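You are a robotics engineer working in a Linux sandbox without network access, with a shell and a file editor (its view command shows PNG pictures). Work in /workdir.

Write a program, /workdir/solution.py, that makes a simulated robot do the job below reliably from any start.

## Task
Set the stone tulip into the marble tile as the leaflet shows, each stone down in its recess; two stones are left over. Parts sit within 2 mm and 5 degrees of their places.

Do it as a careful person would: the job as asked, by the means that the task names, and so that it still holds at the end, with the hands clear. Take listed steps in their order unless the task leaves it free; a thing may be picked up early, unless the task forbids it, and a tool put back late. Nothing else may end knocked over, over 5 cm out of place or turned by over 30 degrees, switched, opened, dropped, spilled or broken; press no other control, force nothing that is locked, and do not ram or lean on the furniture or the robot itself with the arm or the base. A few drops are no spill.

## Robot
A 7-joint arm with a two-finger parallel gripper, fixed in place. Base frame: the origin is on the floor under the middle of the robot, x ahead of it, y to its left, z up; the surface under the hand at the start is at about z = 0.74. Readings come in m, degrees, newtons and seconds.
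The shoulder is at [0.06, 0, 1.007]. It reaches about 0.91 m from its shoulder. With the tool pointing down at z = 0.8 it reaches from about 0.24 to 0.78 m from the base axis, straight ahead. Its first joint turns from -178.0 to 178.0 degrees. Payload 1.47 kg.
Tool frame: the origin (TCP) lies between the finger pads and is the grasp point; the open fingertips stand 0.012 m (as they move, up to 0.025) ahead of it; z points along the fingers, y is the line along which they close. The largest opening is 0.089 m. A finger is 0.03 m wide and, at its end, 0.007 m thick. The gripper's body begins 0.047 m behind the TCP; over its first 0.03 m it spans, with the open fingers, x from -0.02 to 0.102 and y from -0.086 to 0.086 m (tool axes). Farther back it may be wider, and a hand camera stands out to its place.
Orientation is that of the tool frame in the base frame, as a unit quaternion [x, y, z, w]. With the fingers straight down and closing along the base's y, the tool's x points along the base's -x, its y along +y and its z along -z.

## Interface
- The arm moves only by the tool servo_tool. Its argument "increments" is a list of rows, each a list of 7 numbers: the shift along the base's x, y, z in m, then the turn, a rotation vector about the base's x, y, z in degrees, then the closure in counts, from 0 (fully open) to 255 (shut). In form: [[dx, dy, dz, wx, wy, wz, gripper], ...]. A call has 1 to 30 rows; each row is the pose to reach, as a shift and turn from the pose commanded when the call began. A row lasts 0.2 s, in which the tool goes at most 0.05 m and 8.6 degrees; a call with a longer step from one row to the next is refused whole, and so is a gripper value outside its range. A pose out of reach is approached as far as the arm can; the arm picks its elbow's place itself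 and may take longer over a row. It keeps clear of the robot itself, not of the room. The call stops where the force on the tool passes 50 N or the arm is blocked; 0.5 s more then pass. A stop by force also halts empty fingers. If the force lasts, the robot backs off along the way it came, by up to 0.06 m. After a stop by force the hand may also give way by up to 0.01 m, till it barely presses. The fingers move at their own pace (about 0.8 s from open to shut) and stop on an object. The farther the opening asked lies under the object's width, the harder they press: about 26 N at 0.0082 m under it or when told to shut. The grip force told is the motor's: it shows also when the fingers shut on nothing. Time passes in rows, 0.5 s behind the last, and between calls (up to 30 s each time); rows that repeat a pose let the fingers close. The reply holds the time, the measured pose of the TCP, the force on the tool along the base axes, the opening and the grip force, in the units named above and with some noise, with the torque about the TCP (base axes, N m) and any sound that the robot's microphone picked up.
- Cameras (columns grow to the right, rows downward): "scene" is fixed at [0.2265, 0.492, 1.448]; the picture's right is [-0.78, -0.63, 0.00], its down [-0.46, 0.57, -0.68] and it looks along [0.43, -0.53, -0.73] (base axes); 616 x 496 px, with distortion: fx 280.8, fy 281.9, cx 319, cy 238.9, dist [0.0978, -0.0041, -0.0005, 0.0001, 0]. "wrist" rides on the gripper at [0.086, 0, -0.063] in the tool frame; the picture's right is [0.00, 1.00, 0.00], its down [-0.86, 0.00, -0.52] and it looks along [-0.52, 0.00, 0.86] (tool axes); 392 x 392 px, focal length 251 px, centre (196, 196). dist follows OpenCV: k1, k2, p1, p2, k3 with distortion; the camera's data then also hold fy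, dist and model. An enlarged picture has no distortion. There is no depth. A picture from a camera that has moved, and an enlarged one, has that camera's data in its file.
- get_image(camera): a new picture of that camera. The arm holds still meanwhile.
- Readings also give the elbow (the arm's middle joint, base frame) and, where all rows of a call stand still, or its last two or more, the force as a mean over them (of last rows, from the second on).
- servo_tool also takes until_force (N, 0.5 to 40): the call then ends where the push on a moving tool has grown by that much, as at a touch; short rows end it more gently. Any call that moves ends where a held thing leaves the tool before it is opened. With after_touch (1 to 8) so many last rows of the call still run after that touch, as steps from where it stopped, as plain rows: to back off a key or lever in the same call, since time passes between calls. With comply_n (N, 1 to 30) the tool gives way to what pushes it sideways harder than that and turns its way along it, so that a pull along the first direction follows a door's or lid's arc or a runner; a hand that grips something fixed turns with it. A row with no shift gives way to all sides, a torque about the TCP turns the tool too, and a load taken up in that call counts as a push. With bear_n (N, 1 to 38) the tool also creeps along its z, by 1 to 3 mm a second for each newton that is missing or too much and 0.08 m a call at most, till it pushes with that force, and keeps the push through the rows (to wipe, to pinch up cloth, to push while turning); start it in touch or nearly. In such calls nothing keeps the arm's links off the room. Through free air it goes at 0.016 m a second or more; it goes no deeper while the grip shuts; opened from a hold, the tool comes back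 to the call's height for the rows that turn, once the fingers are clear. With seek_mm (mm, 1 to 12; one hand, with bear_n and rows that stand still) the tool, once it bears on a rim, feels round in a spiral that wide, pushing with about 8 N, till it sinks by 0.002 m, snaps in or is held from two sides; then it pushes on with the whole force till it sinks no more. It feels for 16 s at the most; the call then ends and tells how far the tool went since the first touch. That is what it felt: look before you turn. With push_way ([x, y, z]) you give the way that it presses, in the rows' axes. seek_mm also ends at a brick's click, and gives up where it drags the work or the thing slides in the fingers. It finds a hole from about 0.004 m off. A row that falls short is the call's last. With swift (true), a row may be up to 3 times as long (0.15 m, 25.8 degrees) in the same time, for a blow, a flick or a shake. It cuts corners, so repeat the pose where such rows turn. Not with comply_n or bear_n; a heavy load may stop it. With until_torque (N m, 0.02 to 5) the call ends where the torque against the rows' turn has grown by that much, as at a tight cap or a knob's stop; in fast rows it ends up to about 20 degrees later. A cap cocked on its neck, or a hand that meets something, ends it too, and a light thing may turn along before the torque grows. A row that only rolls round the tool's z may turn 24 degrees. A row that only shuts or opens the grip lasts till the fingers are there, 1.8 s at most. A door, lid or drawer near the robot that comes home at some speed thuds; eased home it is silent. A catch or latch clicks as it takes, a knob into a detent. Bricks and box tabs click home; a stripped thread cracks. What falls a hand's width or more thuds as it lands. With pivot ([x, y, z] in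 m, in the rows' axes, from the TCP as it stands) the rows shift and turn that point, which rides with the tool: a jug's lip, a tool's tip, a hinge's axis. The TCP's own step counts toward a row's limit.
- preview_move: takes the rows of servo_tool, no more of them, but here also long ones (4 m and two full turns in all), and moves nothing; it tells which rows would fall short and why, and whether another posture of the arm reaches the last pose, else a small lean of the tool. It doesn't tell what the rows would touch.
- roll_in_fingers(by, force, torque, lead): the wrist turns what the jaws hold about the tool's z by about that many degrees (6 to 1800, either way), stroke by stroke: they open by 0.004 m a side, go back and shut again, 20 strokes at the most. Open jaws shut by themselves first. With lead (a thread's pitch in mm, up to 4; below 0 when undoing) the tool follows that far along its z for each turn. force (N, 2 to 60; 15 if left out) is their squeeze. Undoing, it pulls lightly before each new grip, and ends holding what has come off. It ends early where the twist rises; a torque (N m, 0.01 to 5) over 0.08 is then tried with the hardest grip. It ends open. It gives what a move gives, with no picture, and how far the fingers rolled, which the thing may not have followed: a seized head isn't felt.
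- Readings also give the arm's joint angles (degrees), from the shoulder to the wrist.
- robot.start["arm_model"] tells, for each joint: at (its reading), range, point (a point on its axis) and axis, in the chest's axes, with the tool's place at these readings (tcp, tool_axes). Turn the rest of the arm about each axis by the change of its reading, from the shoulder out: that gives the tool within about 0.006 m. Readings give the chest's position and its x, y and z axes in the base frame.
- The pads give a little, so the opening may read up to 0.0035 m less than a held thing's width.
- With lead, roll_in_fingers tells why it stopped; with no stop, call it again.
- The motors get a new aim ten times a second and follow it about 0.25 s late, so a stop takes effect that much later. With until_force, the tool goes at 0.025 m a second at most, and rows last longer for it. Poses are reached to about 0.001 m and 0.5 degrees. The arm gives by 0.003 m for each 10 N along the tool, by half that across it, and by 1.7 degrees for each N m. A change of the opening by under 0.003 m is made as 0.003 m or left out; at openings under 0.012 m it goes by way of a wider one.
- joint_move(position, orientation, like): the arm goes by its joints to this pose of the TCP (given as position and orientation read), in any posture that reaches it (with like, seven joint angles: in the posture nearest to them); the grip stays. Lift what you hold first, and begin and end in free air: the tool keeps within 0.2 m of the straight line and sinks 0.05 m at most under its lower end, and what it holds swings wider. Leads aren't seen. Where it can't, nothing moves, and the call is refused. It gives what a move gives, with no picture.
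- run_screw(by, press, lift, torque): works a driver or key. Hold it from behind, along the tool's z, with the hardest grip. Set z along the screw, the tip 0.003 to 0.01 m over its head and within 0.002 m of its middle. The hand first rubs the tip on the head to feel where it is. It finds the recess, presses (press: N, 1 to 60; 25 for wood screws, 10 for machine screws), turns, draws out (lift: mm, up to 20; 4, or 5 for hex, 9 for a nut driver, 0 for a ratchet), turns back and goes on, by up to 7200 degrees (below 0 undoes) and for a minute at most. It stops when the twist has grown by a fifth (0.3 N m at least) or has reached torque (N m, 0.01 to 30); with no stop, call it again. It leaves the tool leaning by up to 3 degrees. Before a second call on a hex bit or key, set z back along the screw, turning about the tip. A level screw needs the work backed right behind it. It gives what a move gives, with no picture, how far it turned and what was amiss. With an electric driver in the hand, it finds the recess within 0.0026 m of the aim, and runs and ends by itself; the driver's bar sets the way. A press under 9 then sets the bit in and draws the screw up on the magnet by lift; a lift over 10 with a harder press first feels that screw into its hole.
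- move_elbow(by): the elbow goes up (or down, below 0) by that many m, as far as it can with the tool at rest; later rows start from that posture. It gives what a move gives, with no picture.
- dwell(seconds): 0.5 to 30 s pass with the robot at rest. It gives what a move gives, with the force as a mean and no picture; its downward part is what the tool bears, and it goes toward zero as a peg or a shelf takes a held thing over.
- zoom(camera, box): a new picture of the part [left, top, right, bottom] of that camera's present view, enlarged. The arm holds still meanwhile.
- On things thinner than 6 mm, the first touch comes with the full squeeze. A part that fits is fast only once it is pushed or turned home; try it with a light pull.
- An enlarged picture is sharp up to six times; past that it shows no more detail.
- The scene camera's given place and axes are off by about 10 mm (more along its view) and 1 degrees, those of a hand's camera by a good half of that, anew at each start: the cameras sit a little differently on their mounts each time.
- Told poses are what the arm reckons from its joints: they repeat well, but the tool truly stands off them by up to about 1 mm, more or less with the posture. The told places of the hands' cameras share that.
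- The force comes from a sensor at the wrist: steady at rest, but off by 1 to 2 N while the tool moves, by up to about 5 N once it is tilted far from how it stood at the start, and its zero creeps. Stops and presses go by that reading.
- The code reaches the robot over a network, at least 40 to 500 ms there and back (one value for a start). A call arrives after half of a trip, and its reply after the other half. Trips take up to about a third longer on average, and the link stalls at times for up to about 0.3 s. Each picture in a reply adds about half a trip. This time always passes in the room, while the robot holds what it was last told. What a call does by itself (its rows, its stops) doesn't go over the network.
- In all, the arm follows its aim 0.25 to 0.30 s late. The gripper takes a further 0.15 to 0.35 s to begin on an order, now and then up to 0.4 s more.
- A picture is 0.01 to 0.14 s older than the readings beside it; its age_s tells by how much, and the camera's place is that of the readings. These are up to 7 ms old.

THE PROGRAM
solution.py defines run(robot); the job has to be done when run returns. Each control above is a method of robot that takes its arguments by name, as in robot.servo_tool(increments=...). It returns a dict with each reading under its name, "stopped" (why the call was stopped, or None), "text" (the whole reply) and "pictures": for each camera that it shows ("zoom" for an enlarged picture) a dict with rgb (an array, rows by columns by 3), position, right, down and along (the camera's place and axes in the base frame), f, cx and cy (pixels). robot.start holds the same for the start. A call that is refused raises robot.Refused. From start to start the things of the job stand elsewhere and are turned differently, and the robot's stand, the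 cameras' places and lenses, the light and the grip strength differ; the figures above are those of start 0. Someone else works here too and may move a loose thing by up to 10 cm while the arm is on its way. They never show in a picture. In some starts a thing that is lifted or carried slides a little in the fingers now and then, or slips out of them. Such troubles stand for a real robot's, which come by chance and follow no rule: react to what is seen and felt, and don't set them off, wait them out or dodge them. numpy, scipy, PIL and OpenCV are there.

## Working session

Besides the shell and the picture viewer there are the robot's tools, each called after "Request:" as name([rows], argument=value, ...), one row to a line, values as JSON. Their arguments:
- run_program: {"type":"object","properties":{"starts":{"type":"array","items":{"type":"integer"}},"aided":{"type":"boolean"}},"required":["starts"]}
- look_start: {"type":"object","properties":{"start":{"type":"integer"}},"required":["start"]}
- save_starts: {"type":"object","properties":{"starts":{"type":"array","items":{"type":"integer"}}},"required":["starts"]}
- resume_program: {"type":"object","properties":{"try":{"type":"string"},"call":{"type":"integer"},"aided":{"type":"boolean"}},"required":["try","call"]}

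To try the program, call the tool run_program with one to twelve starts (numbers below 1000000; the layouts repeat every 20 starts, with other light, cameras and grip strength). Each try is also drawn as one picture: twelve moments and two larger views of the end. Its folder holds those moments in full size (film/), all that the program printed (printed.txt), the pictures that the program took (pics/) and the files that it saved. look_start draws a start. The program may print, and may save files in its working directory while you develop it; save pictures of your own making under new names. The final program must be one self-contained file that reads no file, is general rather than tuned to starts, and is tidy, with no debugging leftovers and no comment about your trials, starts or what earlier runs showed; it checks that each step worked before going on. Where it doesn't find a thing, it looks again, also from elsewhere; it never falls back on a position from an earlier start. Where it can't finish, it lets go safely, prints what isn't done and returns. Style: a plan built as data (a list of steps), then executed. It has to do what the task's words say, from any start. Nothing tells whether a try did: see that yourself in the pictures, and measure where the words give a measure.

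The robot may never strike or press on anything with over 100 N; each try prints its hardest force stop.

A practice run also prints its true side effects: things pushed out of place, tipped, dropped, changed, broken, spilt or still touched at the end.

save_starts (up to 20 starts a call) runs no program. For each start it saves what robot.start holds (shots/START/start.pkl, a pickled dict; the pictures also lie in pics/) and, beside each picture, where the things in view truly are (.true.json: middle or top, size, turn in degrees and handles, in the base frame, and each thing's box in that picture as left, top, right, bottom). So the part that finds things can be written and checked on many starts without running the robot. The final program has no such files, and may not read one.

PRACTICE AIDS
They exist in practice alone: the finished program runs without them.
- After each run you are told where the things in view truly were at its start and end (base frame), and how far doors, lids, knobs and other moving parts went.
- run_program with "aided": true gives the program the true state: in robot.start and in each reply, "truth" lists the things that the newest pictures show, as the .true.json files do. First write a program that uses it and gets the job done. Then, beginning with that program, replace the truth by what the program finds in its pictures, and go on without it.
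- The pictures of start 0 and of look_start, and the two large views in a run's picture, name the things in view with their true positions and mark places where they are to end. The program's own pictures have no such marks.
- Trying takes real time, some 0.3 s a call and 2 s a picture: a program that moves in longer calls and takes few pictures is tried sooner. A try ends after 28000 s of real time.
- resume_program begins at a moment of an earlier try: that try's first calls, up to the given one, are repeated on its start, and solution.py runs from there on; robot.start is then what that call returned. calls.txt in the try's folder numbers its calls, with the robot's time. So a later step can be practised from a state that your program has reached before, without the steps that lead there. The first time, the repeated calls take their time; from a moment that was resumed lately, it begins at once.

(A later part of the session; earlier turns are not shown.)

```bash
cd /workdir && cat src/1_model.py src/2_vision.py
```

```text
"""Set the stone tulip into the marble tile, in the order of the leaflet.

Poses are 4x4 matrices in the base frame.  The "hand" frame is the tool frame turned upright:
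z points up the fingers, x toward the wrist camera, and the jaws close along y.  A stone's frame
lies in the middle of its underside, the tile's frame in the middle of its top.
"""
from contextlib import suppress
from dataclasses import dataclass
from functools import cached_property, partial

import cv2
import numpy as np
from numpy.linalg import inv, norm
from scipy.ndimage import gaussian_filter1d
from scipy.optimize import least_squares
from scipy.spatial import ConvexHull
from scipy.spatial.transform import Rotation

MM = 0.001
UP = np.array([0.0, 0.0, 1.0])


class Setback(Exception):
    """A step did not work out; the message says what was seen or felt."""


# ---------------------------------------------------------------- geometry

def frame(x=0.0, y=0.0, z=0.0, yaw=0.0, pitch=0.0, roll=0.0):
    """A pose from metres and degrees; positive pitch raises the x axis."""
    pose = np.eye(4)
    pose[:3, :3] = Rotation.from_euler("ZYX", [yaw, -pitch, roll], degrees=True).as_matrix()
    pose[:3, 3] = x, y, z
    return pose


def numbers(pose):
    """The six arguments of frame() that give this pose."""
    yaw, pitch, roll = Rotation.from_matrix(pose[:3, :3]).as_euler("ZYX", degrees=True)
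    return np.array([*pose[:3, 3], yaw, -pitch, roll])


def apply(pose, points):
    return np.asarray(points, float) @ pose[:3, :3].T + pose[:3, 3]


def raised(pose, height):
    return frame(z=height) @ pose


def wrap(angle, period=360.0):
    return (angle + period / 2) % period - period / 2


def slant(pose):
    """Degrees between the pose's z axis and the vertical."""
    return np.degrees(np.arccos(np.clip(pose[2, 2], -1, 1)))


def turn_between(first, second):
    """The rotation vector (degrees, base axes) that leads from one pose to another."""
    return Rotation.from_matrix(second[:3, :3] @ first[:3, :3].T).as_rotvec(degrees=True)


def at_height(outline, z):
    return np.column_stack([outline, np.broadcast_to(z, len(outline))])


def box(xs, ys, zs):
    return np.stack(np.meshgrid(xs, ys, zs), -1).reshape(-1, 3)


def mirrored(right_half):
    """An anticlockwise outline (m) from its right half (mm), listed bottom to top."""
    half = np.array(right_half, float) * MM
    return np.vstack([half, half[::-1] * [-1, 1]])


def lens(width, length):
    return mirrored([(width / 2 * (1 - 0.9 * t * t), length / 2 * t) for t in np.linspace(-1, 1, 7)])


def disc(radius):
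    angles = np.radians(np.arange(-78.75, 90, 22.5))
    return mirrored(radius * np.column_stack([np.cos(angles), np.sin(angles)]))


def area(outline):
    return cv2.contourArea((outline / MM).astype(np.float32)) * MM ** 2


def centroid(outline):
    moments = cv2.moments((outline / MM).astype(np.float32))
    return np.array([moments["m10"], moments["m01"]]) / moments["m00"] * MM


def along_polygon(corners, spacing):
    """Points spread along a closed polygon, clear of its corners, and the tangents there."""
    points, tangents = [], []
    for start, end in zip(corners, np.roll(corners, -1, axis=0)):
        side = end - start
        count = max(1, int(norm(side) / spacing))
        points += [start + side * (k + 1) / (count + 1) for k in range(count)]
        tangents += [side / norm(side)] * count
    return np.array(points), np.array(tangents)


def along_outline(outline, spacing):
    """Points spread along a level outline, and the outward normals there."""
    points, tangents = along_polygon(at_height(outline, 0.0), spacing)
    return points, np.cross(tangents, UP)


# ---------------------------------------------------------------- the kit and the plan

@dataclass(frozen=True, eq=False)
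class Kind:
    name: str
    outline: np.ndarray
    symmetry: float     # the least turn, in degrees, that maps the outline on itself
    hue: float          # in degrees; None for black
    grips: tuple        # firm grips: where the hand's origin lies (x, y in mm) and its heading


@dataclass(frozen=True)
class Step:
    name: str
    kind: Kind
    x: float            # the recess in the tile's frame, in mm and degrees
    y: float
    turn: float

    def seat(self, tile):
        """The pose of the stone when it is down in this recess."""
        return tile @ frame(self.x * MM, self.y * MM, -RECESS_DEPTH, self.turn)


STONE_HEIGHT, STONE_BEVEL = 13 * MM, 0.8 * MM
RECESS_DEPTH, RECESS_PLAY, RECESS_BEVEL = 5 * MM, 0.5 * MM, 1 * MM
TILE_OUTLINE, TILE_HEIGHT = mirrored([(120, -100), (120, 100)]), 18 * MM
LEAFLET_LEAN, LEAFLET_HEIGHT = 22.0, 0.28
ROUGH_TABLE_HEIGHT, TABLE_COLOUR = 0.74, (0.87, 1.0, 0.87)

VASE = Kind("blue vase", mirrored([(12, -18), (22, -2), (22, 8), (16, 18)]), 360, 228,
            ((0, 0, 0), (0, 3, 90)))
LEAF = Kind("green leaf", lens(20, 58), 180, 141, ((0, 0, 90),))
PETAL = Kind("red petal", lens(24, 52), 180, 5, ((0, 0, 90),))
TEARDROP = Kind("orange teardrop",
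                mirrored([(3.7, -22), (9, -18), (11, -11), (10.1, -0.5), (6.6, 11), (1.1, 22)]),
                360, 33, ((0, -6, 90),))
ROUND = Kind("teal round", disc(12), 22.5, 174, tuple((0, 0, k * 22.5) for k in range(8)))
SQUARE = Kind("purple square", mirrored([(9, -11), (11, -9), (11, 9), (9, 11)]), 90, 273,
              ((0, 0, 0), (0, 0, 90)))
SPARE_PETAL = Kind("yellow petal", lens(24, 52), 180, 53, ())
SPARE_ROUND = Kind("black round", disc(12), 22.5, None, ())
KINDS = (VASE, LEAF, PETAL, TEARDROP, ROUND, SQUARE, SPARE_PETAL, SPARE_ROUND)

PLAN = [
    Step("vase", VASE, 0, -68, 0),
    Step("left leaf", LEAF, -44, -18, 52),
    Step("right leaf", LEAF, 44, -18, -52),
    Step("middle petal", PETAL, 0, 60, 0),
    Step("left teardrop", TEARDROP, -41, 48, 24),
    Step("right teardrop", TEARDROP, 41, 48, -24),
    Step("left round", ROUND, -91, 46, 0),
    Step("right round", ROUND, 91, 46, 0),
    Step("left square", SQUARE, -84, -64, 45),
    Step("right square", SQUARE, 84, -64, 45),
]


def prism(kind):
    return np.vstack([at_height(kind.outline, 0.0), at_height(kind.outline, STONE_HEIGHT)])


def middle_of(kind, pose):
    return apply(pose, [*centroid(kind.outline), STONE_HEIGHT / 2])


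def bevelled_prism(kind):
    face = kind.outline * (1 - 2 * STONE_BEVEL / np.ptp(kind.outline, axis=0))
    return np.vstack([at_height(face, 0.0), at_height(kind.outline, STONE_BEVEL),
                      at_height(kind.outline, STONE_HEIGHT - STONE_BEVEL), at_height(face, STONE_HEIGHT)])


# ---------------------------------------------------------------- the hand's build

FULL_OPENING = 0.0887
FINGER_HALF_WIDTH = 15 * MM
PAD_GIVE = 0.45 * MM
TOOL_TO_HAND = frame(roll=180)


def fingertip_drop(opening):
    """How far the fingertips stand ahead of the hand's origin at this opening."""
    return np.interp(opening / MM, [0, 22, 33, 44, 54, 68, 89],
                     [24.2, 25, 24.7, 23.5, 22.3, 19.4, 12.2]) * MM


def finger_hulls(opening):
    """Convex bodies that enclose the fingers and their links, in the hand's frame."""
    tip, inner = -fingertip_drop(opening), opening / 2
    finger = [(inner, tip), (inner + 0.009, tip), (inner + 0.015, tip + 0.012), (inner + 0.015, 0.045),
              (inner, 0.045)]
    link = [(inner, 0.012), (inner + 0.028, 0.012), (0.075, 0.045), (inner, 0.045)]
    return [np.array([(x, side * y, z) for x in (-0.016, 0.016) for y, z in section])
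            for side in (-1, 1) for section in (finger, link)]


def hand_probes(opening, drop):
    """Points on the fingers, between them and round the rest of the hand, for clearance checks."""
    inner = opening / 2
    width = np.linspace(-FINGER_HALF_WIDTH, FINGER_HALF_WIDTH, 7)
    tips = box(width, [0, inner / 2, inner, inner + 0.004, inner + 0.0075], [-drop, 0.007 - drop])
    shanks = box(width, [inner, inner + 0.007, inner + 0.013], np.array([0.014, 0.022, 0.03, 0.04]) - drop)
    links = box([-0.03, -0.01, 0.01, 0.03], [0, 0.03, 0.06, 0.086], [0.04, 0.08])
    body = box([-0.06, -0.01, 0.04], [0, 0.035, 0.07], [0.1, 0.15])
    camera = box(np.linspace(0.05, 0.115, 4), [0, 0.04], [0.04, 0.09, 0.15])
    half = np.vstack([tips, shanks, links, body, camera])
    return np.vstack([half, half * [1, -1, 1]])


# ---------------------------------------------------------------- pictures

def camera_pose(picture):
    pose = np.eye(4)
    axes = np.column_stack([picture["right"], picture["down"], picture["along"]])
    pose[:3, :3] = Rotation.from_matrix(axes).as_matrix()
    pose[:3, 3] = picture["position"]
    return pose


class View:
    """A wrist picture, with the pose of the hand and the camera's mount on it."""

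    def __init__(self, picture, hand, mount, opening, balance=1.0):
        self.rgb = np.minimum(picture["rgb"] * balance, 255).astype(np.float32)
        self.focal = picture["f"]
        self.centre = np.array([picture["cx"], picture["cy"]]) - 0.5
        self.hand, self.mount, self.opening = hand, mount, opening

    @property
    def camera(self):
        return self.hand @ self.mount

    def project(self, points):
        local = apply(inv(self.camera), points)
        return self.focal * local[..., :2] / np.maximum(local[..., 2:], 0.01) + self.centre

    def on_plane(self, pixels, height):
        """Where the rays through these pixels meet a level plane."""
        camera = self.camera
        rays = at_height((np.atleast_2d(pixels) - self.centre) / self.focal, 1.0) @ camera[:3, :3].T
        return camera[:3, 3] + rays * (height - camera[2, 3]) / np.minimum(rays[:, 2:], -0.05)

    def open_pixels(self, hidden=()):
        """1 where the picture is covered neither by a finger nor by a given convex body."""
        mask = np.ones(self.rgb.shape[:2], np.uint8)
        for body in hidden:
            corners = cv2.convexHull(np.round(self.project(body)).astype(np.int32))
            cv2.fillConvexPoly(mask, corners, 0)
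            cv2.polylines(mask, [corners], True, 0, 5)
        return mask

    def fingers(self):
        return [apply(self.hand, hull) for hull in finger_hulls(self.opening)]

    def sample(self, image, pixels):
        return cv2.remap(image, pixels.astype(np.float32), None, cv2.INTER_LINEAR)

    def sight(self, hidden=()):
        """This view with the mask of what neither the fingers nor the given bodies cover."""
        return self, self.open_pixels([*self.fingers(), *hidden])

    @cached_property
    def colours(self):
        return Colours(self)

    def pixels_across(self, length, point):
        return length / apply(inv(self.camera), point)[2] * self.focal


class Grid:
    """A level raster: rows run along the base's y, columns along its x."""

    def __init__(self, corner, size, cell):
        self.corner, self.cell = np.array(corner, float), cell
        self.shape = (int(size[1] / cell), int(size[0] / cell))

    def points(self, height):
        rows, columns = np.indices(self.shape)
        return np.dstack([self.place(np.dstack([columns, rows])), np.full(self.shape, height)])

    def place(self, cells):
        return self.corner + np.asarray(cells) * self.cell

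    def cells(self, points):
        return np.round((np.asarray(points)[..., :2] - self.corner) / self.cell).astype(np.int32)

    def read(self, raster, points):
        cells = np.clip(self.cells(points), 0, [self.shape[1] - 1, self.shape[0] - 1])
        return raster[cells[..., 1], cells[..., 0]]

    def fill(self, raster, points, value):
        cv2.fillConvexPoly(raster, cv2.convexHull(self.cells(points)), value)


# ---------------------------------------------------------------- fitting a model to edges

def stone_edges(kind, sunk=False, jaws=None):
    """A function that gives points and tangents on a level stone's edges, as seen from an eye.

    A `sunk` stone has its lower edges hidden; `jaws` is the line along which pads press on it.
    """
    points, normals = along_outline(kind.outline, 1.6 * MM)
    shoulder = points + (STONE_HEIGHT - STONE_BEVEL) * UP
    crown = points + STONE_HEIGHT * UP - STONE_BEVEL * normals
    if jaws is not None:
        spans = points @ jaws
        covered = spans - np.clip(spans, spans.min() + PAD_GIVE, spans.max() - PAD_GIVE)
        shoulder += np.outer(np.abs(covered), UP) - np.outer(covered, jaws)

    def visible(eye):
        sight = (eye - points) / norm(eye - points, axis=1, keepdims=True)
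        facing = np.sum(sight * normals, axis=1)
        top = np.where((facing + sight[:, 2] < 0)[:, None], crown, shoulder)
        foot, bevel = (facing > 0.2) & (not sunk), (facing > 0.4) & (jaws is not None)
        return (np.vstack([top, points[foot] + STONE_BEVEL * UP, crown[bevel]]),
                np.cross(UP, np.vstack([normals, normals[foot], normals[bevel]])))
    return visible


def stone_contour(kind):
    """Like stone_edges, for a stone in any attitude, but only the edges that bound its image."""
    corners = bevelled_prism(kind)

    def visible(eye):
        rays = Rotation.align_vectors([UP], [-eye])[0].apply(corners - eye)
        return along_polygon(corners[ConvexHull(rays[:, :2] / rays[:, 2:]).vertices], 1.6 * MM)
    return visible


def tile_edges(empty_steps):
    """The tile's rim and its empty recesses; the tangents have the white marble on their left."""
    rim, rim_normals = along_outline(TILE_OUTLINE, 5 * MM)
    points, normals = [np.zeros((0, 3))], [np.zeros((0, 3))]
    for step in empty_steps:
        pose = frame(step.x * MM, step.y * MM, 0, step.turn)
        outline, outward = along_outline(step.kind.outline, 3 * MM)
        points.append(apply(pose, outline + RECESS_PLAY * outward))
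        normals.append(outward @ pose[:3, :3].T)
    points, normals = np.vstack(points), np.vstack(normals)

    def visible(eye):
        bevel_hidden = (np.sum((eye - points) * (UP - normals), axis=1) < 0)[:, None]
        brink = points + RECESS_BEVEL * np.where(bevel_hidden, normals, -UP)
        return np.vstack([rim, brink]), np.cross(UP, np.vstack([rim_normals, -normals]))
    return visible


def edge_candidates(view, mask, model, pose, reach, bright_inside):
    """Search across each visible model edge for steps in the picture.

    Gives, for each edge point, how it moves with the six numbers of the pose, and the offsets
    and strengths of the four clearest steps.  Offsets are in metres across the line of sight.
    """
    local, tangents = model(apply(inv(pose), view.camera[:3, 3]))
    points = apply(pose, local)
    pixels = view.project(points)
    ahead = view.project(apply(pose, local + 0.5 * MM * tangents)) - pixels
    across = np.column_stack([-ahead[:, 1], ahead[:, 0]]) / (norm(ahead, axis=1, keepdims=True) + 1e-9)
    pixel_size = apply(inv(view.camera), points)[:, 2] / view.focal
    seen = view.sample(mask, pixels[None])[0] > 0
    seen &= np.all((pixels > 3) & (pixels < np.array(mask.shape[::-1]) - 4), axis=1)
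    if not seen.any():
        return np.zeros((0, 6)), np.zeros((0, 4)), np.zeros((0, 4)), np.zeros(0)
< truncated lines 377-406 >
...loat      # the share of the visible model edges that the pictures confirm


def best_fit(fits):
    return max(fits, key=lambda fit: fit.support)


def fit_edges(sights, model, guess, spread, reach, bright_inside=False, starts=40):
    """Move a model from `guess` onto the edges in the pictures.

    `sights` pairs views with masks of their usable pixels; `spread` tells how far each of the
    six numbers of the pose may plausibly be off, and `reach` how far the edges may be.
    """
    spread = np.array(spread, float) * [MM, MM, MM, 1, 1, 1]
    scatter = np.random.default_rng(0).normal(size=(starts, 6)) * np.arange(starts)[:, None].clip(0, 1)
    pose, support = guess, 0.0
    for search, trials in ((reach, scatter), (reach / 3, scatter[:starts // 4 + 1] / 4), (MM, scatter[:1])):
        found = [edge_candidates(view, mask, model, pose, search, bright_inside) for view, mask in sights]
        motion, offsets, strength, pixel_size = (np.concatenate(a) for a in zip(*found))
        if len(motion) < 15:
            return Fit(guess, 0.0)
        motion = motion * spread
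        tolerance = np.hypot(0.25 * MM, 0.5 * pixel_size)
        trust = 16 / len(motion) / (0.5 * tolerance) ** 2
        drift = numbers(inv(guess) @ pose) / spread
        steps = trials.copy()
        for width in np.r_[np.geomspace(search / 4, 0.05 * MM, 9), 0, 0]:
            gaps = offsets - (steps @ motion.T)[..., None]
            match = strength * np.exp(-0.5 * gaps ** 2 / (tolerance[:, None] ** 2 + width ** 2))
            gaps = np.take_along_axis(gaps, match.argmax(2)[..., None], axis=2)[..., 0]
            match = match.max(2)
            weighted = (match * trust)[..., None] * motion
            normal = weighted.transpose(0, 2, 1) @ motion + np.eye(6)
            pull = np.sum(weighted * gaps[..., None], axis=1) - (steps + drift)
            steps += np.linalg.solve(normal, pull[..., None])[..., 0]
        best = np.argmax(match.mean(1) - 0.004 * np.sum((steps + drift) ** 2, axis=1))
        pose, support = pose @ frame(*steps[best] * spread), match[best].mean()
    return Fit(pose, support)


# ---------------------------------------------------------------- finding things

def spot_tile(view, height):
    """The level pose at which the tile's pattern matches the picture best, and the match."""
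    cell = 3 * MM
    grid = Grid(view.camera[:2, 3] - 0.6, (1.2, 1.2), cell)
    whiteness = cv2.GaussianBlur(view.rgb.min(2), (0, 0), 0.8)
    pixels = view.project(grid.points(height))
    usable = view.sample(view.sight()[1], pixels) > 0
    flat = np.where(usable, view.sample(whiteness, pixels), np.median(whiteness)).astype(np.float32)
    flat += np.random.default_rng(0).normal(0, 2, flat.shape).astype(np.float32)
    stamp = Grid((-0.165, -0.165), (0.333, 0.333), cell)
    best = (-1.0, None)
    for yaw in range(0, 360, 4):
        pattern = np.zeros(stamp.shape, np.float32)
        stamp.fill(pattern, apply(frame(yaw=yaw), at_height(TILE_OUTLINE, 0.0)), 1.0)
        for step in PLAN:
            stamp.fill(pattern, apply(step.seat(frame(yaw=yaw)), prism(step.kind)), -1.0)
        _, score, _, corner = cv2.minMaxLoc(cv2.matchTemplate(flat, pattern, cv2.TM_CCOEFF_NORMED))
        if score > best[0]:
            best = (score, frame(*(grid.place(corner) - stamp.corner), height, yaw))
    return Fit(best[1], best[0])


def measure_tile(view, height):
    """The empty tile's full pose as one picture shows it, however far the camera's mount is off."""
    fit = best_fit(spot_tile(view, height + rise) for rise in np.linspace(-0.036, 0.036, 7))
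    for spread, reach in (((4, 4, 4, 2, 1, 1), 10 * MM), ((4, 4, 4, 2, 2, 2), 3 * MM)):
        fit = fit_edges([view.sight()], tile_edges(PLAN), fit.pose, spread, reach, bright_inside=True)
    return fit


class Colours:
    """Tells the table, paper and the kinds of stone apart in one picture."""

    def __init__(self, view):
        smooth = cv2.GaussianBlur(view.rgb, (0, 0), 0.7) / 255
        self.hue, self.saturation, self.value = np.moveaxis(cv2.cvtColor(smooth, cv2.COLOR_RGB2HSV), -1, 0)
        self.usable = view.sight()[1] > 0
        self.greenish = self.usable & (abs(self.hue - 120) < 70) & (abs(self.saturation - 0.21) < 0.15)
        redness = smooth[..., 0] / (smooth[..., 1] + 0.01)
        if self.greenish.mean() > 0.05:
            self.table_value, table_redness = np.median(self.value[self.greenish]), np.median(redness[self.greenish])
        else:
            self.table_value, table_redness = 0.5 * np.median(self.value), 0.85 * np.median(redness)
        self.redder_than_table = redness > table_redness + 0.08
        middle = view.on_plane(np.array(self.hue.shape) / 2, ROUGH_TABLE_HEIGHT)[0]
        window = 2 * int(np.clip(view.pixels_across(0.045, middle), 10, 100)) + 1
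        self.surroundings = cv2.medianBlur((255 * self.value).astype(np.uint8), window) / 255
        self.bright = self.value > 1.25 * np.maximum(self.surroundings, self.table_value)

    def bare(self):
        return self.greenish & ~self.redder_than_table & (self.value > 0.5 * self.table_value)

    def paper(self):
        return self.usable & self.redder_than_table & (self.value > 1.25 * self.table_value) & (self.saturation < 0.35)

    def stone(self, kind):
        """A stone's lit top: vivid, or in glare pale but brighter than its surroundings."""
        if kind.hue is None:
            return self.usable & (self.value < 0.65 * np.minimum(self.surroundings, self.table_value))
        vivid = (self.saturation > (0.24 if kind.hue > 200 else 0.42)) & (self.value > 0.7 * self.table_value)
        glaring = self.bright & (self.saturation > (0.24 if kind.hue < 90 else 0.08))
        return self.usable & (abs(wrap(self.hue - kind.hue)) < 27) & (vivid | glaring)

    def burnt_out(self):
        """What is so bright that it may be orange although it shows as yellow or white."""
        return self.usable & self.bright & (self.value > 0.9) & ((self.hue < 70) | (self.saturation < 0.08))

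    def whole_stone(self, kind):
        """Its shaded sides as well."""
        return self.stone(kind) | self.usable & (abs(wrap(self.hue - kind.hue)) < 20) & (self.saturation > 0.45)

    def tinted(self, kind):
        """Whatever may belong to such a stone, also where it pales against the marble."""
        saturation, value = (0.24, 0.8) if kind.hue < 90 else (0.1, 0.4)
        pale = (self.saturation > saturation) & (self.value > value * self.surroundings)
        return self.whole_stone(kind) | pale & (abs(wrap(self.hue - kind.hue)) < 30)

    def hue_doubt(self, kind, pixels):
        """How far these pixels' hue is from a kind's, or None if another kind explains it better.

        Overexposure turns orange into yellow, so that those two may both stay in doubt.
        """
        if kind.hue is None:
            return 0.0 if np.median(self.saturation[pixels]) < 0.3 else None
        hue = kind.hue + np.median(wrap(self.hue[pixels] - kind.hue))
        nearest = min(abs(wrap(hue - other.hue)) for other in KINDS if other.hue is not None)
        overexposed = kind is TEARDROP and hue > kind.hue and np.median(self.value[pixels]) > 0.95
        return abs(hue - kind.hue) / 10 if overexposed or abs(hue - kind.hue) < nearest + 2 else None


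def white_balance(view):
    """The gains for red, green and blue that give the table in this picture its plain colour."""
    if view.colours.greenish.mean() < 0.1:
        return 1.0
    gains = TABLE_COLOUR / view.rgb[view.colours.greenish].mean(0)
    return gains / gains.min()


@dataclass(eq=False)
class Patch:
    """Something of a stone's colour and size that lies on the table or on the tile."""
    kind: Kind
    outline: np.ndarray
    top: float
    doubt: float        # grows as its hue and size differ from those of its kind; 0 once examined

    @property
    def middle(self):
        return centroid(self.outline)


def blobs(mask, grain):
    """The outlines of the areas in a mask that are wider than `grain` pixels."""
    kernel = cv2.getStructuringElement(cv2.MORPH_ELLIPSE, (2 * int(grain / 2) + 1,) * 2)
    mask = cv2.morphologyEx(mask.astype(np.uint8), cv2.MORPH_OPEN, kernel)
    return cv2.findContours(mask, cv2.RETR_EXTERNAL, cv2.CHAIN_APPROX_NONE)[0]


def spot_stones(view, table):
    """The patches of every kind in a picture of the table."""
    colours, patches = view.colours, []
    for kind in KINDS:
        mask = colours.stone(kind)
        if kind is TEARDROP:
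            mask |= colours.burnt_out() & table.off_tile(view, 0.012)
        for contour in blobs(mask, 3):
            if len(contour) < 14 or contour.min() == 0 or contour.max() == len(view.rgb) - 1:
                continue
            hull = cv2.convexHull(contour)[:, 0]
            top = table.floor_under(view.on_plane(hull.mean(0), table.height + TILE_HEIGHT)[0]) + STONE_HEIGHT
            outline = view.on_plane(hull, top - STONE_BEVEL)[:, :2]
            size = area(outline) / area(kind.outline)
            inside = cv2.drawContours(np.zeros(view.rgb.shape[:2], np.uint8), [contour], 0, 1, cv2.FILLED)
            doubt = colours.hue_doubt(kind, inside > 0)
            if doubt is not None and doubt < 5 and 0.3 < size < 2.6 and np.ptp(outline, axis=0).max() < 0.08:
                patches.append(Patch(kind, outline, top, doubt + abs(np.log(size))))
    return patches


def silhouette(view, kind, target, table):
    """The convex outline, in pixels, of a stone of this kind near the target, or None."""
    colours = view.colours
    unset = view.open_pixels([apply(step.seat(table.tile), prism(step.kind)) for step in table.filled
                              if abs(wrap(step.kind.hue - kind.hue)) < 40]) > 0
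    mask = np.where(table.off_tile(view, -MM), colours.whole_stone(kind) | colours.bright, colours.tinted(kind))
    aim = tuple(map(float, view.project(target)))
    near = [contour for contour in blobs(mask & unset & colours.usable, view.pixels_across(2 * MM, target))
            if cv2.pointPolygonTest(contour, aim, True) > -view.pixels_across(12 * MM, target)]
    if not near or sum(map(cv2.contourArea, near)) < view.pixels_across(8 * MM, target) ** 2:
        return None
    return cv2.convexHull(np.vstack(near))[:, 0].astype(float)


def shows_colour(view, kind, pose):
    """Whether a stone at this pose would be seen in its own colour."""
    inside = view.open_pixels([apply(pose, prism(kind))]) == 0
    return inside.any() and view.colours.tinted(kind)[inside].mean() > 0.12


def fit_lying_stone(view, kind, guess, reach=4 * MM):
    spread = (reach / MM / 2, reach / MM / 2, 0.4, 5, 0.2, 0.2)
    return fit_edges([view.sight()], stone_edges(kind), guess, spread, reach)


def search_lying_stone(view, kind, middle, floor):
    """The pose of a stone that lies flat with its middle about here, however it is turned."""
    count = int(np.ceil(kind.symmetry / 15))
    guesses = [frame(*middle, floor, yaw) @ frame(*-centroid(kind.outline))
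               for yaw in np.arange(count) * kind.symmetry / count]
    return best_fit(fit_lying_stone(view, kind, guess, 7 * MM) for guess in guesses)


def search_any_attitude(views, outlines, kind):
    """The pose of a stone that may lean or stand on edge, from its silhouettes in several views.

    Each line that touches a silhouette spans a plane that touches the stone.  For any attitude
    these planes fix the position; the attitudes that suit them best are then fitted to the edges.
    Glare and shade eat into silhouettes, so the stone is allowed to overhang them.
    """
    ways = disc(1000)
    normals, levels = [], []
    for view, outline in zip(views, outlines):
        reach = np.max((outline - view.centre) / view.focal @ ways.T, axis=0)
        planes = np.column_stack([ways, -reach]) @ view.camera[:3, :3].T
        normals.append(planes)
        levels.append(planes @ view.camera[:3, 3])
    normals, levels = np.vstack(normals), np.concatenate(levels)
    attitudes = Rotation.random(6000, 0).as_matrix()
    room = levels - np.max(normals @ attitudes @ prism(kind).T, axis=2)
    weights = np.ones_like(room)
    for _ in range(6):
        weighted = weights[:, None] * normals.T
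        places = np.linalg.solve(weighted @ normals, weighted @ room[..., None])[..., 0]
        overhang = places @ normals.T - room
        weights = np.where(overhang > 0, 1, 3) / (MM + np.abs(overhang)) / (MM + overhang.clip(0))
    misfit = np.sum(np.where(overhang > 0, np.minimum(overhang, 2 * MM), -overhang), axis=1)
    fits = []
    for index in np.argsort(misfit)[:24]:
        guess = frame(*places[index])
        guess[:3, :3] = attitudes[index]
        fits.append(fit_edges([view.sight() for view in views], stone_contour(kind), guess,
                              (2, 2, 2, 8, 8, 8), 6 * MM))
    return best_fit(fits)


def mottling(view, kind, pose):
    """The fine pattern in a stone's upper face, freed of shade and glare."""
    grid = Grid((-0.03, -0.03), (0.0606, 0.0606), 0.4 * MM)
    face = np.zeros(grid.shape, np.float32)
    grid.fill(face, kind.outline, 1.0)
    face = cv2.erode(face, cv2.getStructuringElement(cv2.MORPH_ELLIPSE, (9, 9)))

    def blurred(image, width):
        return cv2.GaussianBlur(image * face, (0, 0), width) / (cv2.GaussianBlur(face, (0, 0), width) + 1e-6)

    brightness = view.sample(view.rgb.mean(2), view.project(apply(pose, grid.points(STONE_HEIGHT))))
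    pattern = blurred(np.log(brightness + 8), 1.2)
    for _ in range(2):
        pattern = (pattern - blurred(pattern, 4)) * face
    pattern = np.tanh(pattern / (1.5 * np.median(np.abs(pattern[face > 0])) + 1e-6))
    return pattern / (norm(pattern) + 1e-6)


def likeness(kind, first, second):
    """How well two mottlings agree, from 0 to 1, at the best of the turns that suit the outline."""
    middle = (len(first) // 2,) * 2
    return max(np.sum(second * cv2.warpAffine(first, cv2.getRotationMatrix2D(middle, turn, 1), first.shape))
               for turn in np.arange(0.0, 360, 5 if kind is ROUND else kind.symmetry))


def calibrated_mount(views, tiles, touched_height):
    """The camera's true mount and the tile's pose, from views of the tile and a touch on it."""
    corners = at_height(TILE_OUTLINE, 0.0)
    seen = [apply(inv(view.camera) @ tile, corners) for view, tile in zip(views, tiles)]
    x, y, z, yaw = numbers(tiles[0])[:4]

    def unpack(guess):
        shift = guess * [MM, MM, MM, 1, 1, 1, MM, MM, MM, 1]
        return views[0].mount @ frame(*shift[:6]), frame(*(shift[6:] + [x, y, z, yaw]))

    def misfit(guess):
        mount, tile = unpack(guess)
        gaps = [apply(view.hand @ mount, points) - apply(tile, corners) for view, points in zip(views, seen)]
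        touch = 0.0 if touched_height is None else 3 * (tile[2, 3] - touched_height)
        return np.r_[np.ravel(gaps) / MM, touch / MM, guess[:6] / 50]

    solution = least_squares(misfit, np.zeros(10))
    return *unpack(solution.x), np.abs(solution.fun[:-7]).max() * MM
```

```bash
cd /workdir && cat src/3_arm.py src/4_table.py
```

```text
# ---------------------------------------------------------------- the arm

ROW_SECONDS = 0.2
WRIST_HEIGHT, WRIST_OFFSET = 0.247, 0.076       # from the hand's origin to the wrist's middle
WRIST_RANGE = (0.16, 0.6435)                    # the wrist's distance from the shoulder
CRAMPED = 0.24                                  # nearer than this, the elbow has to swing aside
TWIST_LIMIT = 150.0                             # of the hand's heading, from straight outward


class Arm:
    """Moves the hand, works the jaws and takes pictures."""

    def __init__(self, robot):
        self.robot = robot
        self.reading = robot.start
        self.aim = self.pose
        self.closure = 0
        self.shoulder = np.add(robot.start["chest position"], robot.start["arm_model"]["point"][0])
        self.lens = robot.start["pictures"]["wrist"]
        self.told_mount = inv(self.pose) @ camera_pose(self.lens)
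        self.mount = self.told_mount
        self.balance = white_balance(View(self.lens, self.pose, self.mount, self.opening))

    @property
    def pose(self):
        tool = frame(*self.reading["position"])
        tool[:3, :3] = Rotation.from_quat(self.reading["orientation"]).as_matrix()
        return tool @ TOOL_TO_HAND

    @property
    def opening(self):
        return self.reading["width"]

    def bearing(self, place):
        return np.degrees(np.arctan2(place[1] - self.shoulder[1], place[0] - self.shoulder[0]))

    def distance(self, place):
        return norm(np.asarray(place)[:2] - self.shoulder[:2])

    def polar(self, distance, bearing):
        return self.shoulder[:2] + distance * frame(yaw=bearing)[:2, 0]

    def twist(self, pose):
        return wrap(np.degrees(np.arctan2(pose[1, 0], pose[0, 0])) - self.bearing(pose[:3, 3]))

    def stretch(self, pose):
        to_shoulder = (self.shoulder - pose[:3, 3]) @ pose[:3, :3] - [0, 0, WRIST_HEIGHT]
        return np.hypot(norm(to_shoulder[:2]) - WRIST_OFFSET, to_shoulder[2])

    def reaches(self, pose):
        return WRIST_RANGE[0] < self.stretch(pose) < WRIST_RANGE[1] and abs(self.twist(pose)) < TWIST_LIMIT

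    def is_wound_up(self):
        """Whether the joints may soon meet their limits, or the wrist flip over."""
        base, _, upper_arm, _, forearm, wrist, _ = self.reading["joint angles"]
        return (abs(base - self.bearing(self.aim[:3, 3])) > 95 or abs(upper_arm) > 105
                or abs(forearm) > 100 or wrist < 10)

    def easy_twist(self):
        """The present twist; with the forearm rolled over, one to the side by which it rolls back."""
        forearm = self.reading["joint angles"][4]
        return self.twist(self.aim) + (80 * np.sign(forearm) if abs(forearm) > 100 else 0)

    def course(self, start, goal):
        """The numbers of both poses, with headings between which the wrist can turn."""
        ends = np.array([numbers(start), numbers(goal)])
        ends[:, 3] = [self.bearing(pose[:3, 3]) + self.twist(pose) for pose in (start, goal)]
        return ends

    def rows(self, poses):
        return [[*map(float, pose[:3, 3] - self.aim[:3, 3]), *map(float, turn_between(self.aim, pose)),
                 self.closure] for pose in poses]

    def follow(self, poses, **options):
        """Run through these poses in one call; True if the hand got to the last of them."""
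        start, goal = self.aim, poses[-1]
        self.reading = self.robot.servo_tool(increments=self.rows(poses), **options)
        here = self.pose
        arrived = (not self.reading["stopped"] and norm(here[:3, 3] - goal[:3, 3]) < 2.5 * MM
                   and norm(turn_between(here, goal)) < 1.2)
        way = goal[:3, 3] - start[:3, 3]
        if arrived:
            self.aim = goal.copy()
            self.aim[:3, 3] += 0.1 * (here[:3, 3] - goal[:3, 3])
        elif "until_force" in options and not self.reading["stopped"]:
            self.aim = goal.copy()
        elif "until_force" in options and norm(turn_between(here, goal)) < 0.6:
            share = (here[:3, 3] - start[:3, 3]) @ way / (way @ way)
            self.aim = frame(*way * (share - 1)) @ goal
        else:
            self.aim = here
        return arrived

    def glide(self, goal, speed=0.2, tries=2):
        """Go through free air, starting and stopping softly."""
        for _ in range(tries):
            start, end = self.course(self.aim, goal)
            change = end - start
            count = 1.5 * max(norm(change[:3]) / (speed * ROW_SECONDS), np.abs(change[3:]).sum() / 8.2, 1)
            legs = int(np.ceil(count / 28))
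            time = np.linspace(0, 1, int(np.ceil(count / legs)) + 1)[1:]
            eased = np.r_[time * time * (3 - 2 * time), 1]
            if all(self.follow([frame(*start + change * (leg + share) / legs) for share in eased])
                   for leg in range(legs)):
                return
            if self.reading["stopped"]:
                raise Setback(f"the move was {self.reading['stopped']}")
        raise Setback("the arm fell short of its goal")

    def feel(self, goal, force, step=1.5 * MM):
        """Creep to the goal; True if the hand got there without meeting that force."""
        start, end = self.course(self.aim, goal)
        count = int(np.clip(norm(end[:3] - start[:3]) / step, 2, 29))
        shares = np.r_[np.linspace(0, 1, count + 1)[1:], 1]
        return self.follow([frame(*start + (end - start) * share) for share in shares], until_force=force)

    def set_jaws(self, opening):
        closure = int(round(255 * np.clip(1 - opening / FULL_OPENING, 0, 1)))
        if closure != self.closure:
            self.closure = closure
            self.follow([self.aim] * 5)

    def unwind(self, goal):
        """Take the plain elbow-up posture at this pose, from which every heading is in reach."""
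        tool = goal @ TOOL_TO_HAND
        like = [self.bearing(goal[:3, 3]), 0, 0, 120, 0, 45, -self.twist(goal)]
        try:
            self.reading = self.robot.joint_move(
                position=tool[:3, 3].tolist(), orientation=Rotation.from_matrix(tool[:3, :3]).as_quat().tolist(),
                like=[float(angle) for angle in like])
            self.aim = goal if norm(self.pose[:3, 3] - goal[:3, 3]) < 2.5 * MM else self.pose
        except self.robot.Refused:
            self.glide(goal)
        if self.reading["stopped"]:
            raise Setback(f"the move was {self.reading['stopped']}")

    def look(self, target=None, size=None):
        """A wrist picture; with a target, enlarged so that it spans about `size` there."""
        if target is None:
            picture = self.robot.get_image(camera="wrist")["pictures"]["wrist"]
        else:
            whole = View(self.lens, self.pose, self.mount, self.opening)
            full = len(whole.rgb)
            depth = apply(inv(whole.camera), target)[2]
            side = int(np.clip(size / depth * whole.focal, full / 5, full))
            left, top = (int(v) for v in np.clip(whole.project(target) - side / 2, 0, full - side))
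            reply = self.robot.zoom(camera="wrist", box=[left, top, left + side, top + side])
            picture = reply["pictures"]["zoom"]
        return View(picture, camera_pose(picture) @ inv(self.told_mount), self.mount, self.opening, self.balance)


# ---------------------------------------------------------------- what lies on the table

class Table:
    """The map of the work surface: tile, loose stones, leaflet and free room."""

    grid = Grid((0.0, -0.8), (1.3, 1.8), 2 * MM)

    def __init__(self):
        self.height = ROUGH_TABLE_HEIGHT
        self.tile = None
        self.filled = []
        self.patches = []
        self.bare = np.zeros(self.grid.shape, bool)
        self.leaflet = np.zeros(self.grid.shape, np.float32)

    @property
    def empty(self):
        return [step for step in PLAN if step not in self.filled]

    def on_tile(self, points, margin=0.0):
        local = apply(inv(self.tile), points)[..., :2]
        return np.all(np.abs(local) < TILE_OUTLINE.max(0) + margin, axis=-1)

    def off_tile(self, view, margin):
        """The pixels of a picture that don't show the tile."""
        rim = TILE_OUTLINE + margin * np.sign(TILE_OUTLINE)
        return view.open_pixels([apply(self.tile, np.vstack([at_height(rim, 0.0), at_height(rim, -TILE_HEIGHT)]))]) > 0

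    def floor_under(self, point):
        return self.height + (TILE_HEIGHT if self.on_tile(point) else 0.0)

    def is_set(self, patch):
        return any(norm(middle_of(step.kind, step.seat(self.tile))[:2] - patch.middle) < 20 * MM
                   for step in self.filled if step.kind is patch.kind)

    def chart(self, views):
        """Draw the map anew from pictures that cover the table."""
        points = self.grid.points(self.height)
        seen, bare, paper = (np.zeros(self.grid.shape, np.float32) for _ in range(3))
        found = []
        for view in views:
            colours, pixels = view.colours, view.project(points)
            for total, mask in ((seen, colours.usable), (bare, colours.bare()), (paper, colours.paper())):
                total += view.sample(mask.astype(np.float32), pixels)
            found += spot_stones(view, self)
        self.bare = cv2.medianBlur((bare > 0.5 * seen + 0.1).astype(np.uint8), 5) > 0
        self.chart_leaflet((paper > 0.5 * seen + 0.1) & ~self.on_tile(points, 0.03), points)

        self.patches = []
        for patch in sorted(found, key=lambda patch: (patch.kind.hue is None, patch.doubt)):
            is_shadow = patch.kind.hue is None and self.near(patch.middle, 0.028)
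            is_known = any(other.kind is patch.kind for other in self.near(patch.middle, 0.018))
            if not is_shadow and not is_known and self.may_be_loose(patch):
                self.patches.append(patch)

    def chart_leaflet(self, paper, points):
        """The leaflet stands on the nearest long edge of a white area that has bare table in front."""
        paper = cv2.morphologyEx(paper.astype(np.uint8), cv2.MORPH_OPEN, np.ones((5, 5)))
        paper = cv2.morphologyEx(paper, cv2.MORPH_CLOSE, np.ones((9, 9)))
        contours = cv2.findContours(paper, cv2.RETR_EXTERNAL, cv2.CHAIN_APPROX_SIMPLE)[0]
        edges = []
        for contour in contours:
            corners = self.grid.place(cv2.approxPolyDP(cv2.convexHull(contour), 3, True)[:, 0])
            for start, end in zip(corners, np.roll(corners, -1, axis=0)):
                length = norm(end - start)
                in_front = self.grid.read(self.bare, np.linspace(start, end) - [0.03, 0])
                if length > 0.2 and start[1] - end[1] > 0.8 * length and in_front.mean() > 0.25:
                    edges.append((norm(start + end), start, end))
        if edges:
            _, start, end = min(edges, key=lambda edge: edge[0])
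            along = (end - start) / norm(end - start)
            sideways = (points[..., :2] - (start + end) / 2) @ along
            behind = (points[..., :2] - start) @ [-along[1], along[0]] + 5 * MM
            rise = np.clip(behind / np.tan(np.radians(LEAFLET_LEAN)), 0, LEAFLET_HEIGHT)
            self.leaflet = np.where(np.abs(sideways) < norm(end - start) / 2 + 0.01, rise, 0).astype(np.float32)

    def may_be_loose(self, patch):
        """Stones lie on the tile or on bare table, which the leaflet's drawings and pots do not."""
        if self.on_tile([*patch.middle, patch.top], 5 * MM):
            return patch.kind.hue is not None and not self.is_set(patch)
        ring = np.vstack([patch.middle + disc(radius) for radius in (30, 38)])
        return self.grid.read(self.bare, ring).mean() > 0.4 and not self.grid.read(self.leaflet, patch.outline).any()

    def near(self, place, distance=0.015):
        return [patch for patch in self.patches if norm(patch.middle - place[:2]) < distance]

    def forget(self, place):
        gone = self.near(place)
        self.patches = [patch for patch in self.patches if patch not in gone]

    def note(self, kind, pose):
        """Enter a stone of known pose, in place of the patches that were it or its shadow."""
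        body = apply(pose, prism(kind))
        outline = body[ConvexHull(body[:, :2]).vertices, :2]
        contour = outline.astype(np.float32)
        self.patches = [patch for patch in self.patches
                        if cv2.pointPolygonTest(contour, tuple(patch.middle), True) < -6 * MM]
        self.patches.append(Patch(kind, outline, body[:, 2].max(), doubt=0.0))

    def relief(self, without=None):
        """The height of whatever stands on each cell, leaving out the stone at `without`."""
        bodies = [(apply(self.tile, at_height(TILE_OUTLINE, 0.0)), TILE_HEIGHT)]
        bodies += [(apply(step.seat(self.tile), prism(step.kind)), TILE_HEIGHT - RECESS_DEPTH + STONE_HEIGHT)
                   for step in self.filled]
        left_out = [] if without is None else self.near(without)
        bodies += [(patch.outline, patch.top - self.height) for patch in self.patches if patch not in left_out]
        relief = np.zeros(self.grid.shape, np.float32)
        for outline, height in sorted(bodies, key=lambda body: body[1]):
            self.grid.fill(relief, outline, float(height))
        return np.maximum(cv2.dilate(relief, np.ones((3, 3))), self.leaflet) + self.height

    def is_clear(self, relief, pose, probes):
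        points = apply(pose, probes)
        return bool(np.all(points[:, 2] > self.grid.read(relief, points)))

    def free_spots(self, near, arm):
        """Places of bare table within easy reach, with room around them, nearest first."""
        taken = (self.relief() > self.height + MM) | ~self.bare
        room = cv2.distanceTransform((~taken).astype(np.uint8), cv2.DIST_L2, 3) * self.grid.cell
        spots = [arm.polar(distance, bearing) for distance in np.arange(0.42, 0.61, 0.02)
                 for bearing in range(-60, 80, 3)]
        spots = [spot for spot in spots if self.grid.read(room, spot) > 0.035]
        return sorted(spots, key=lambda spot: (-min(self.grid.read(room, spot), 0.06), norm(spot - near[:2])))
```

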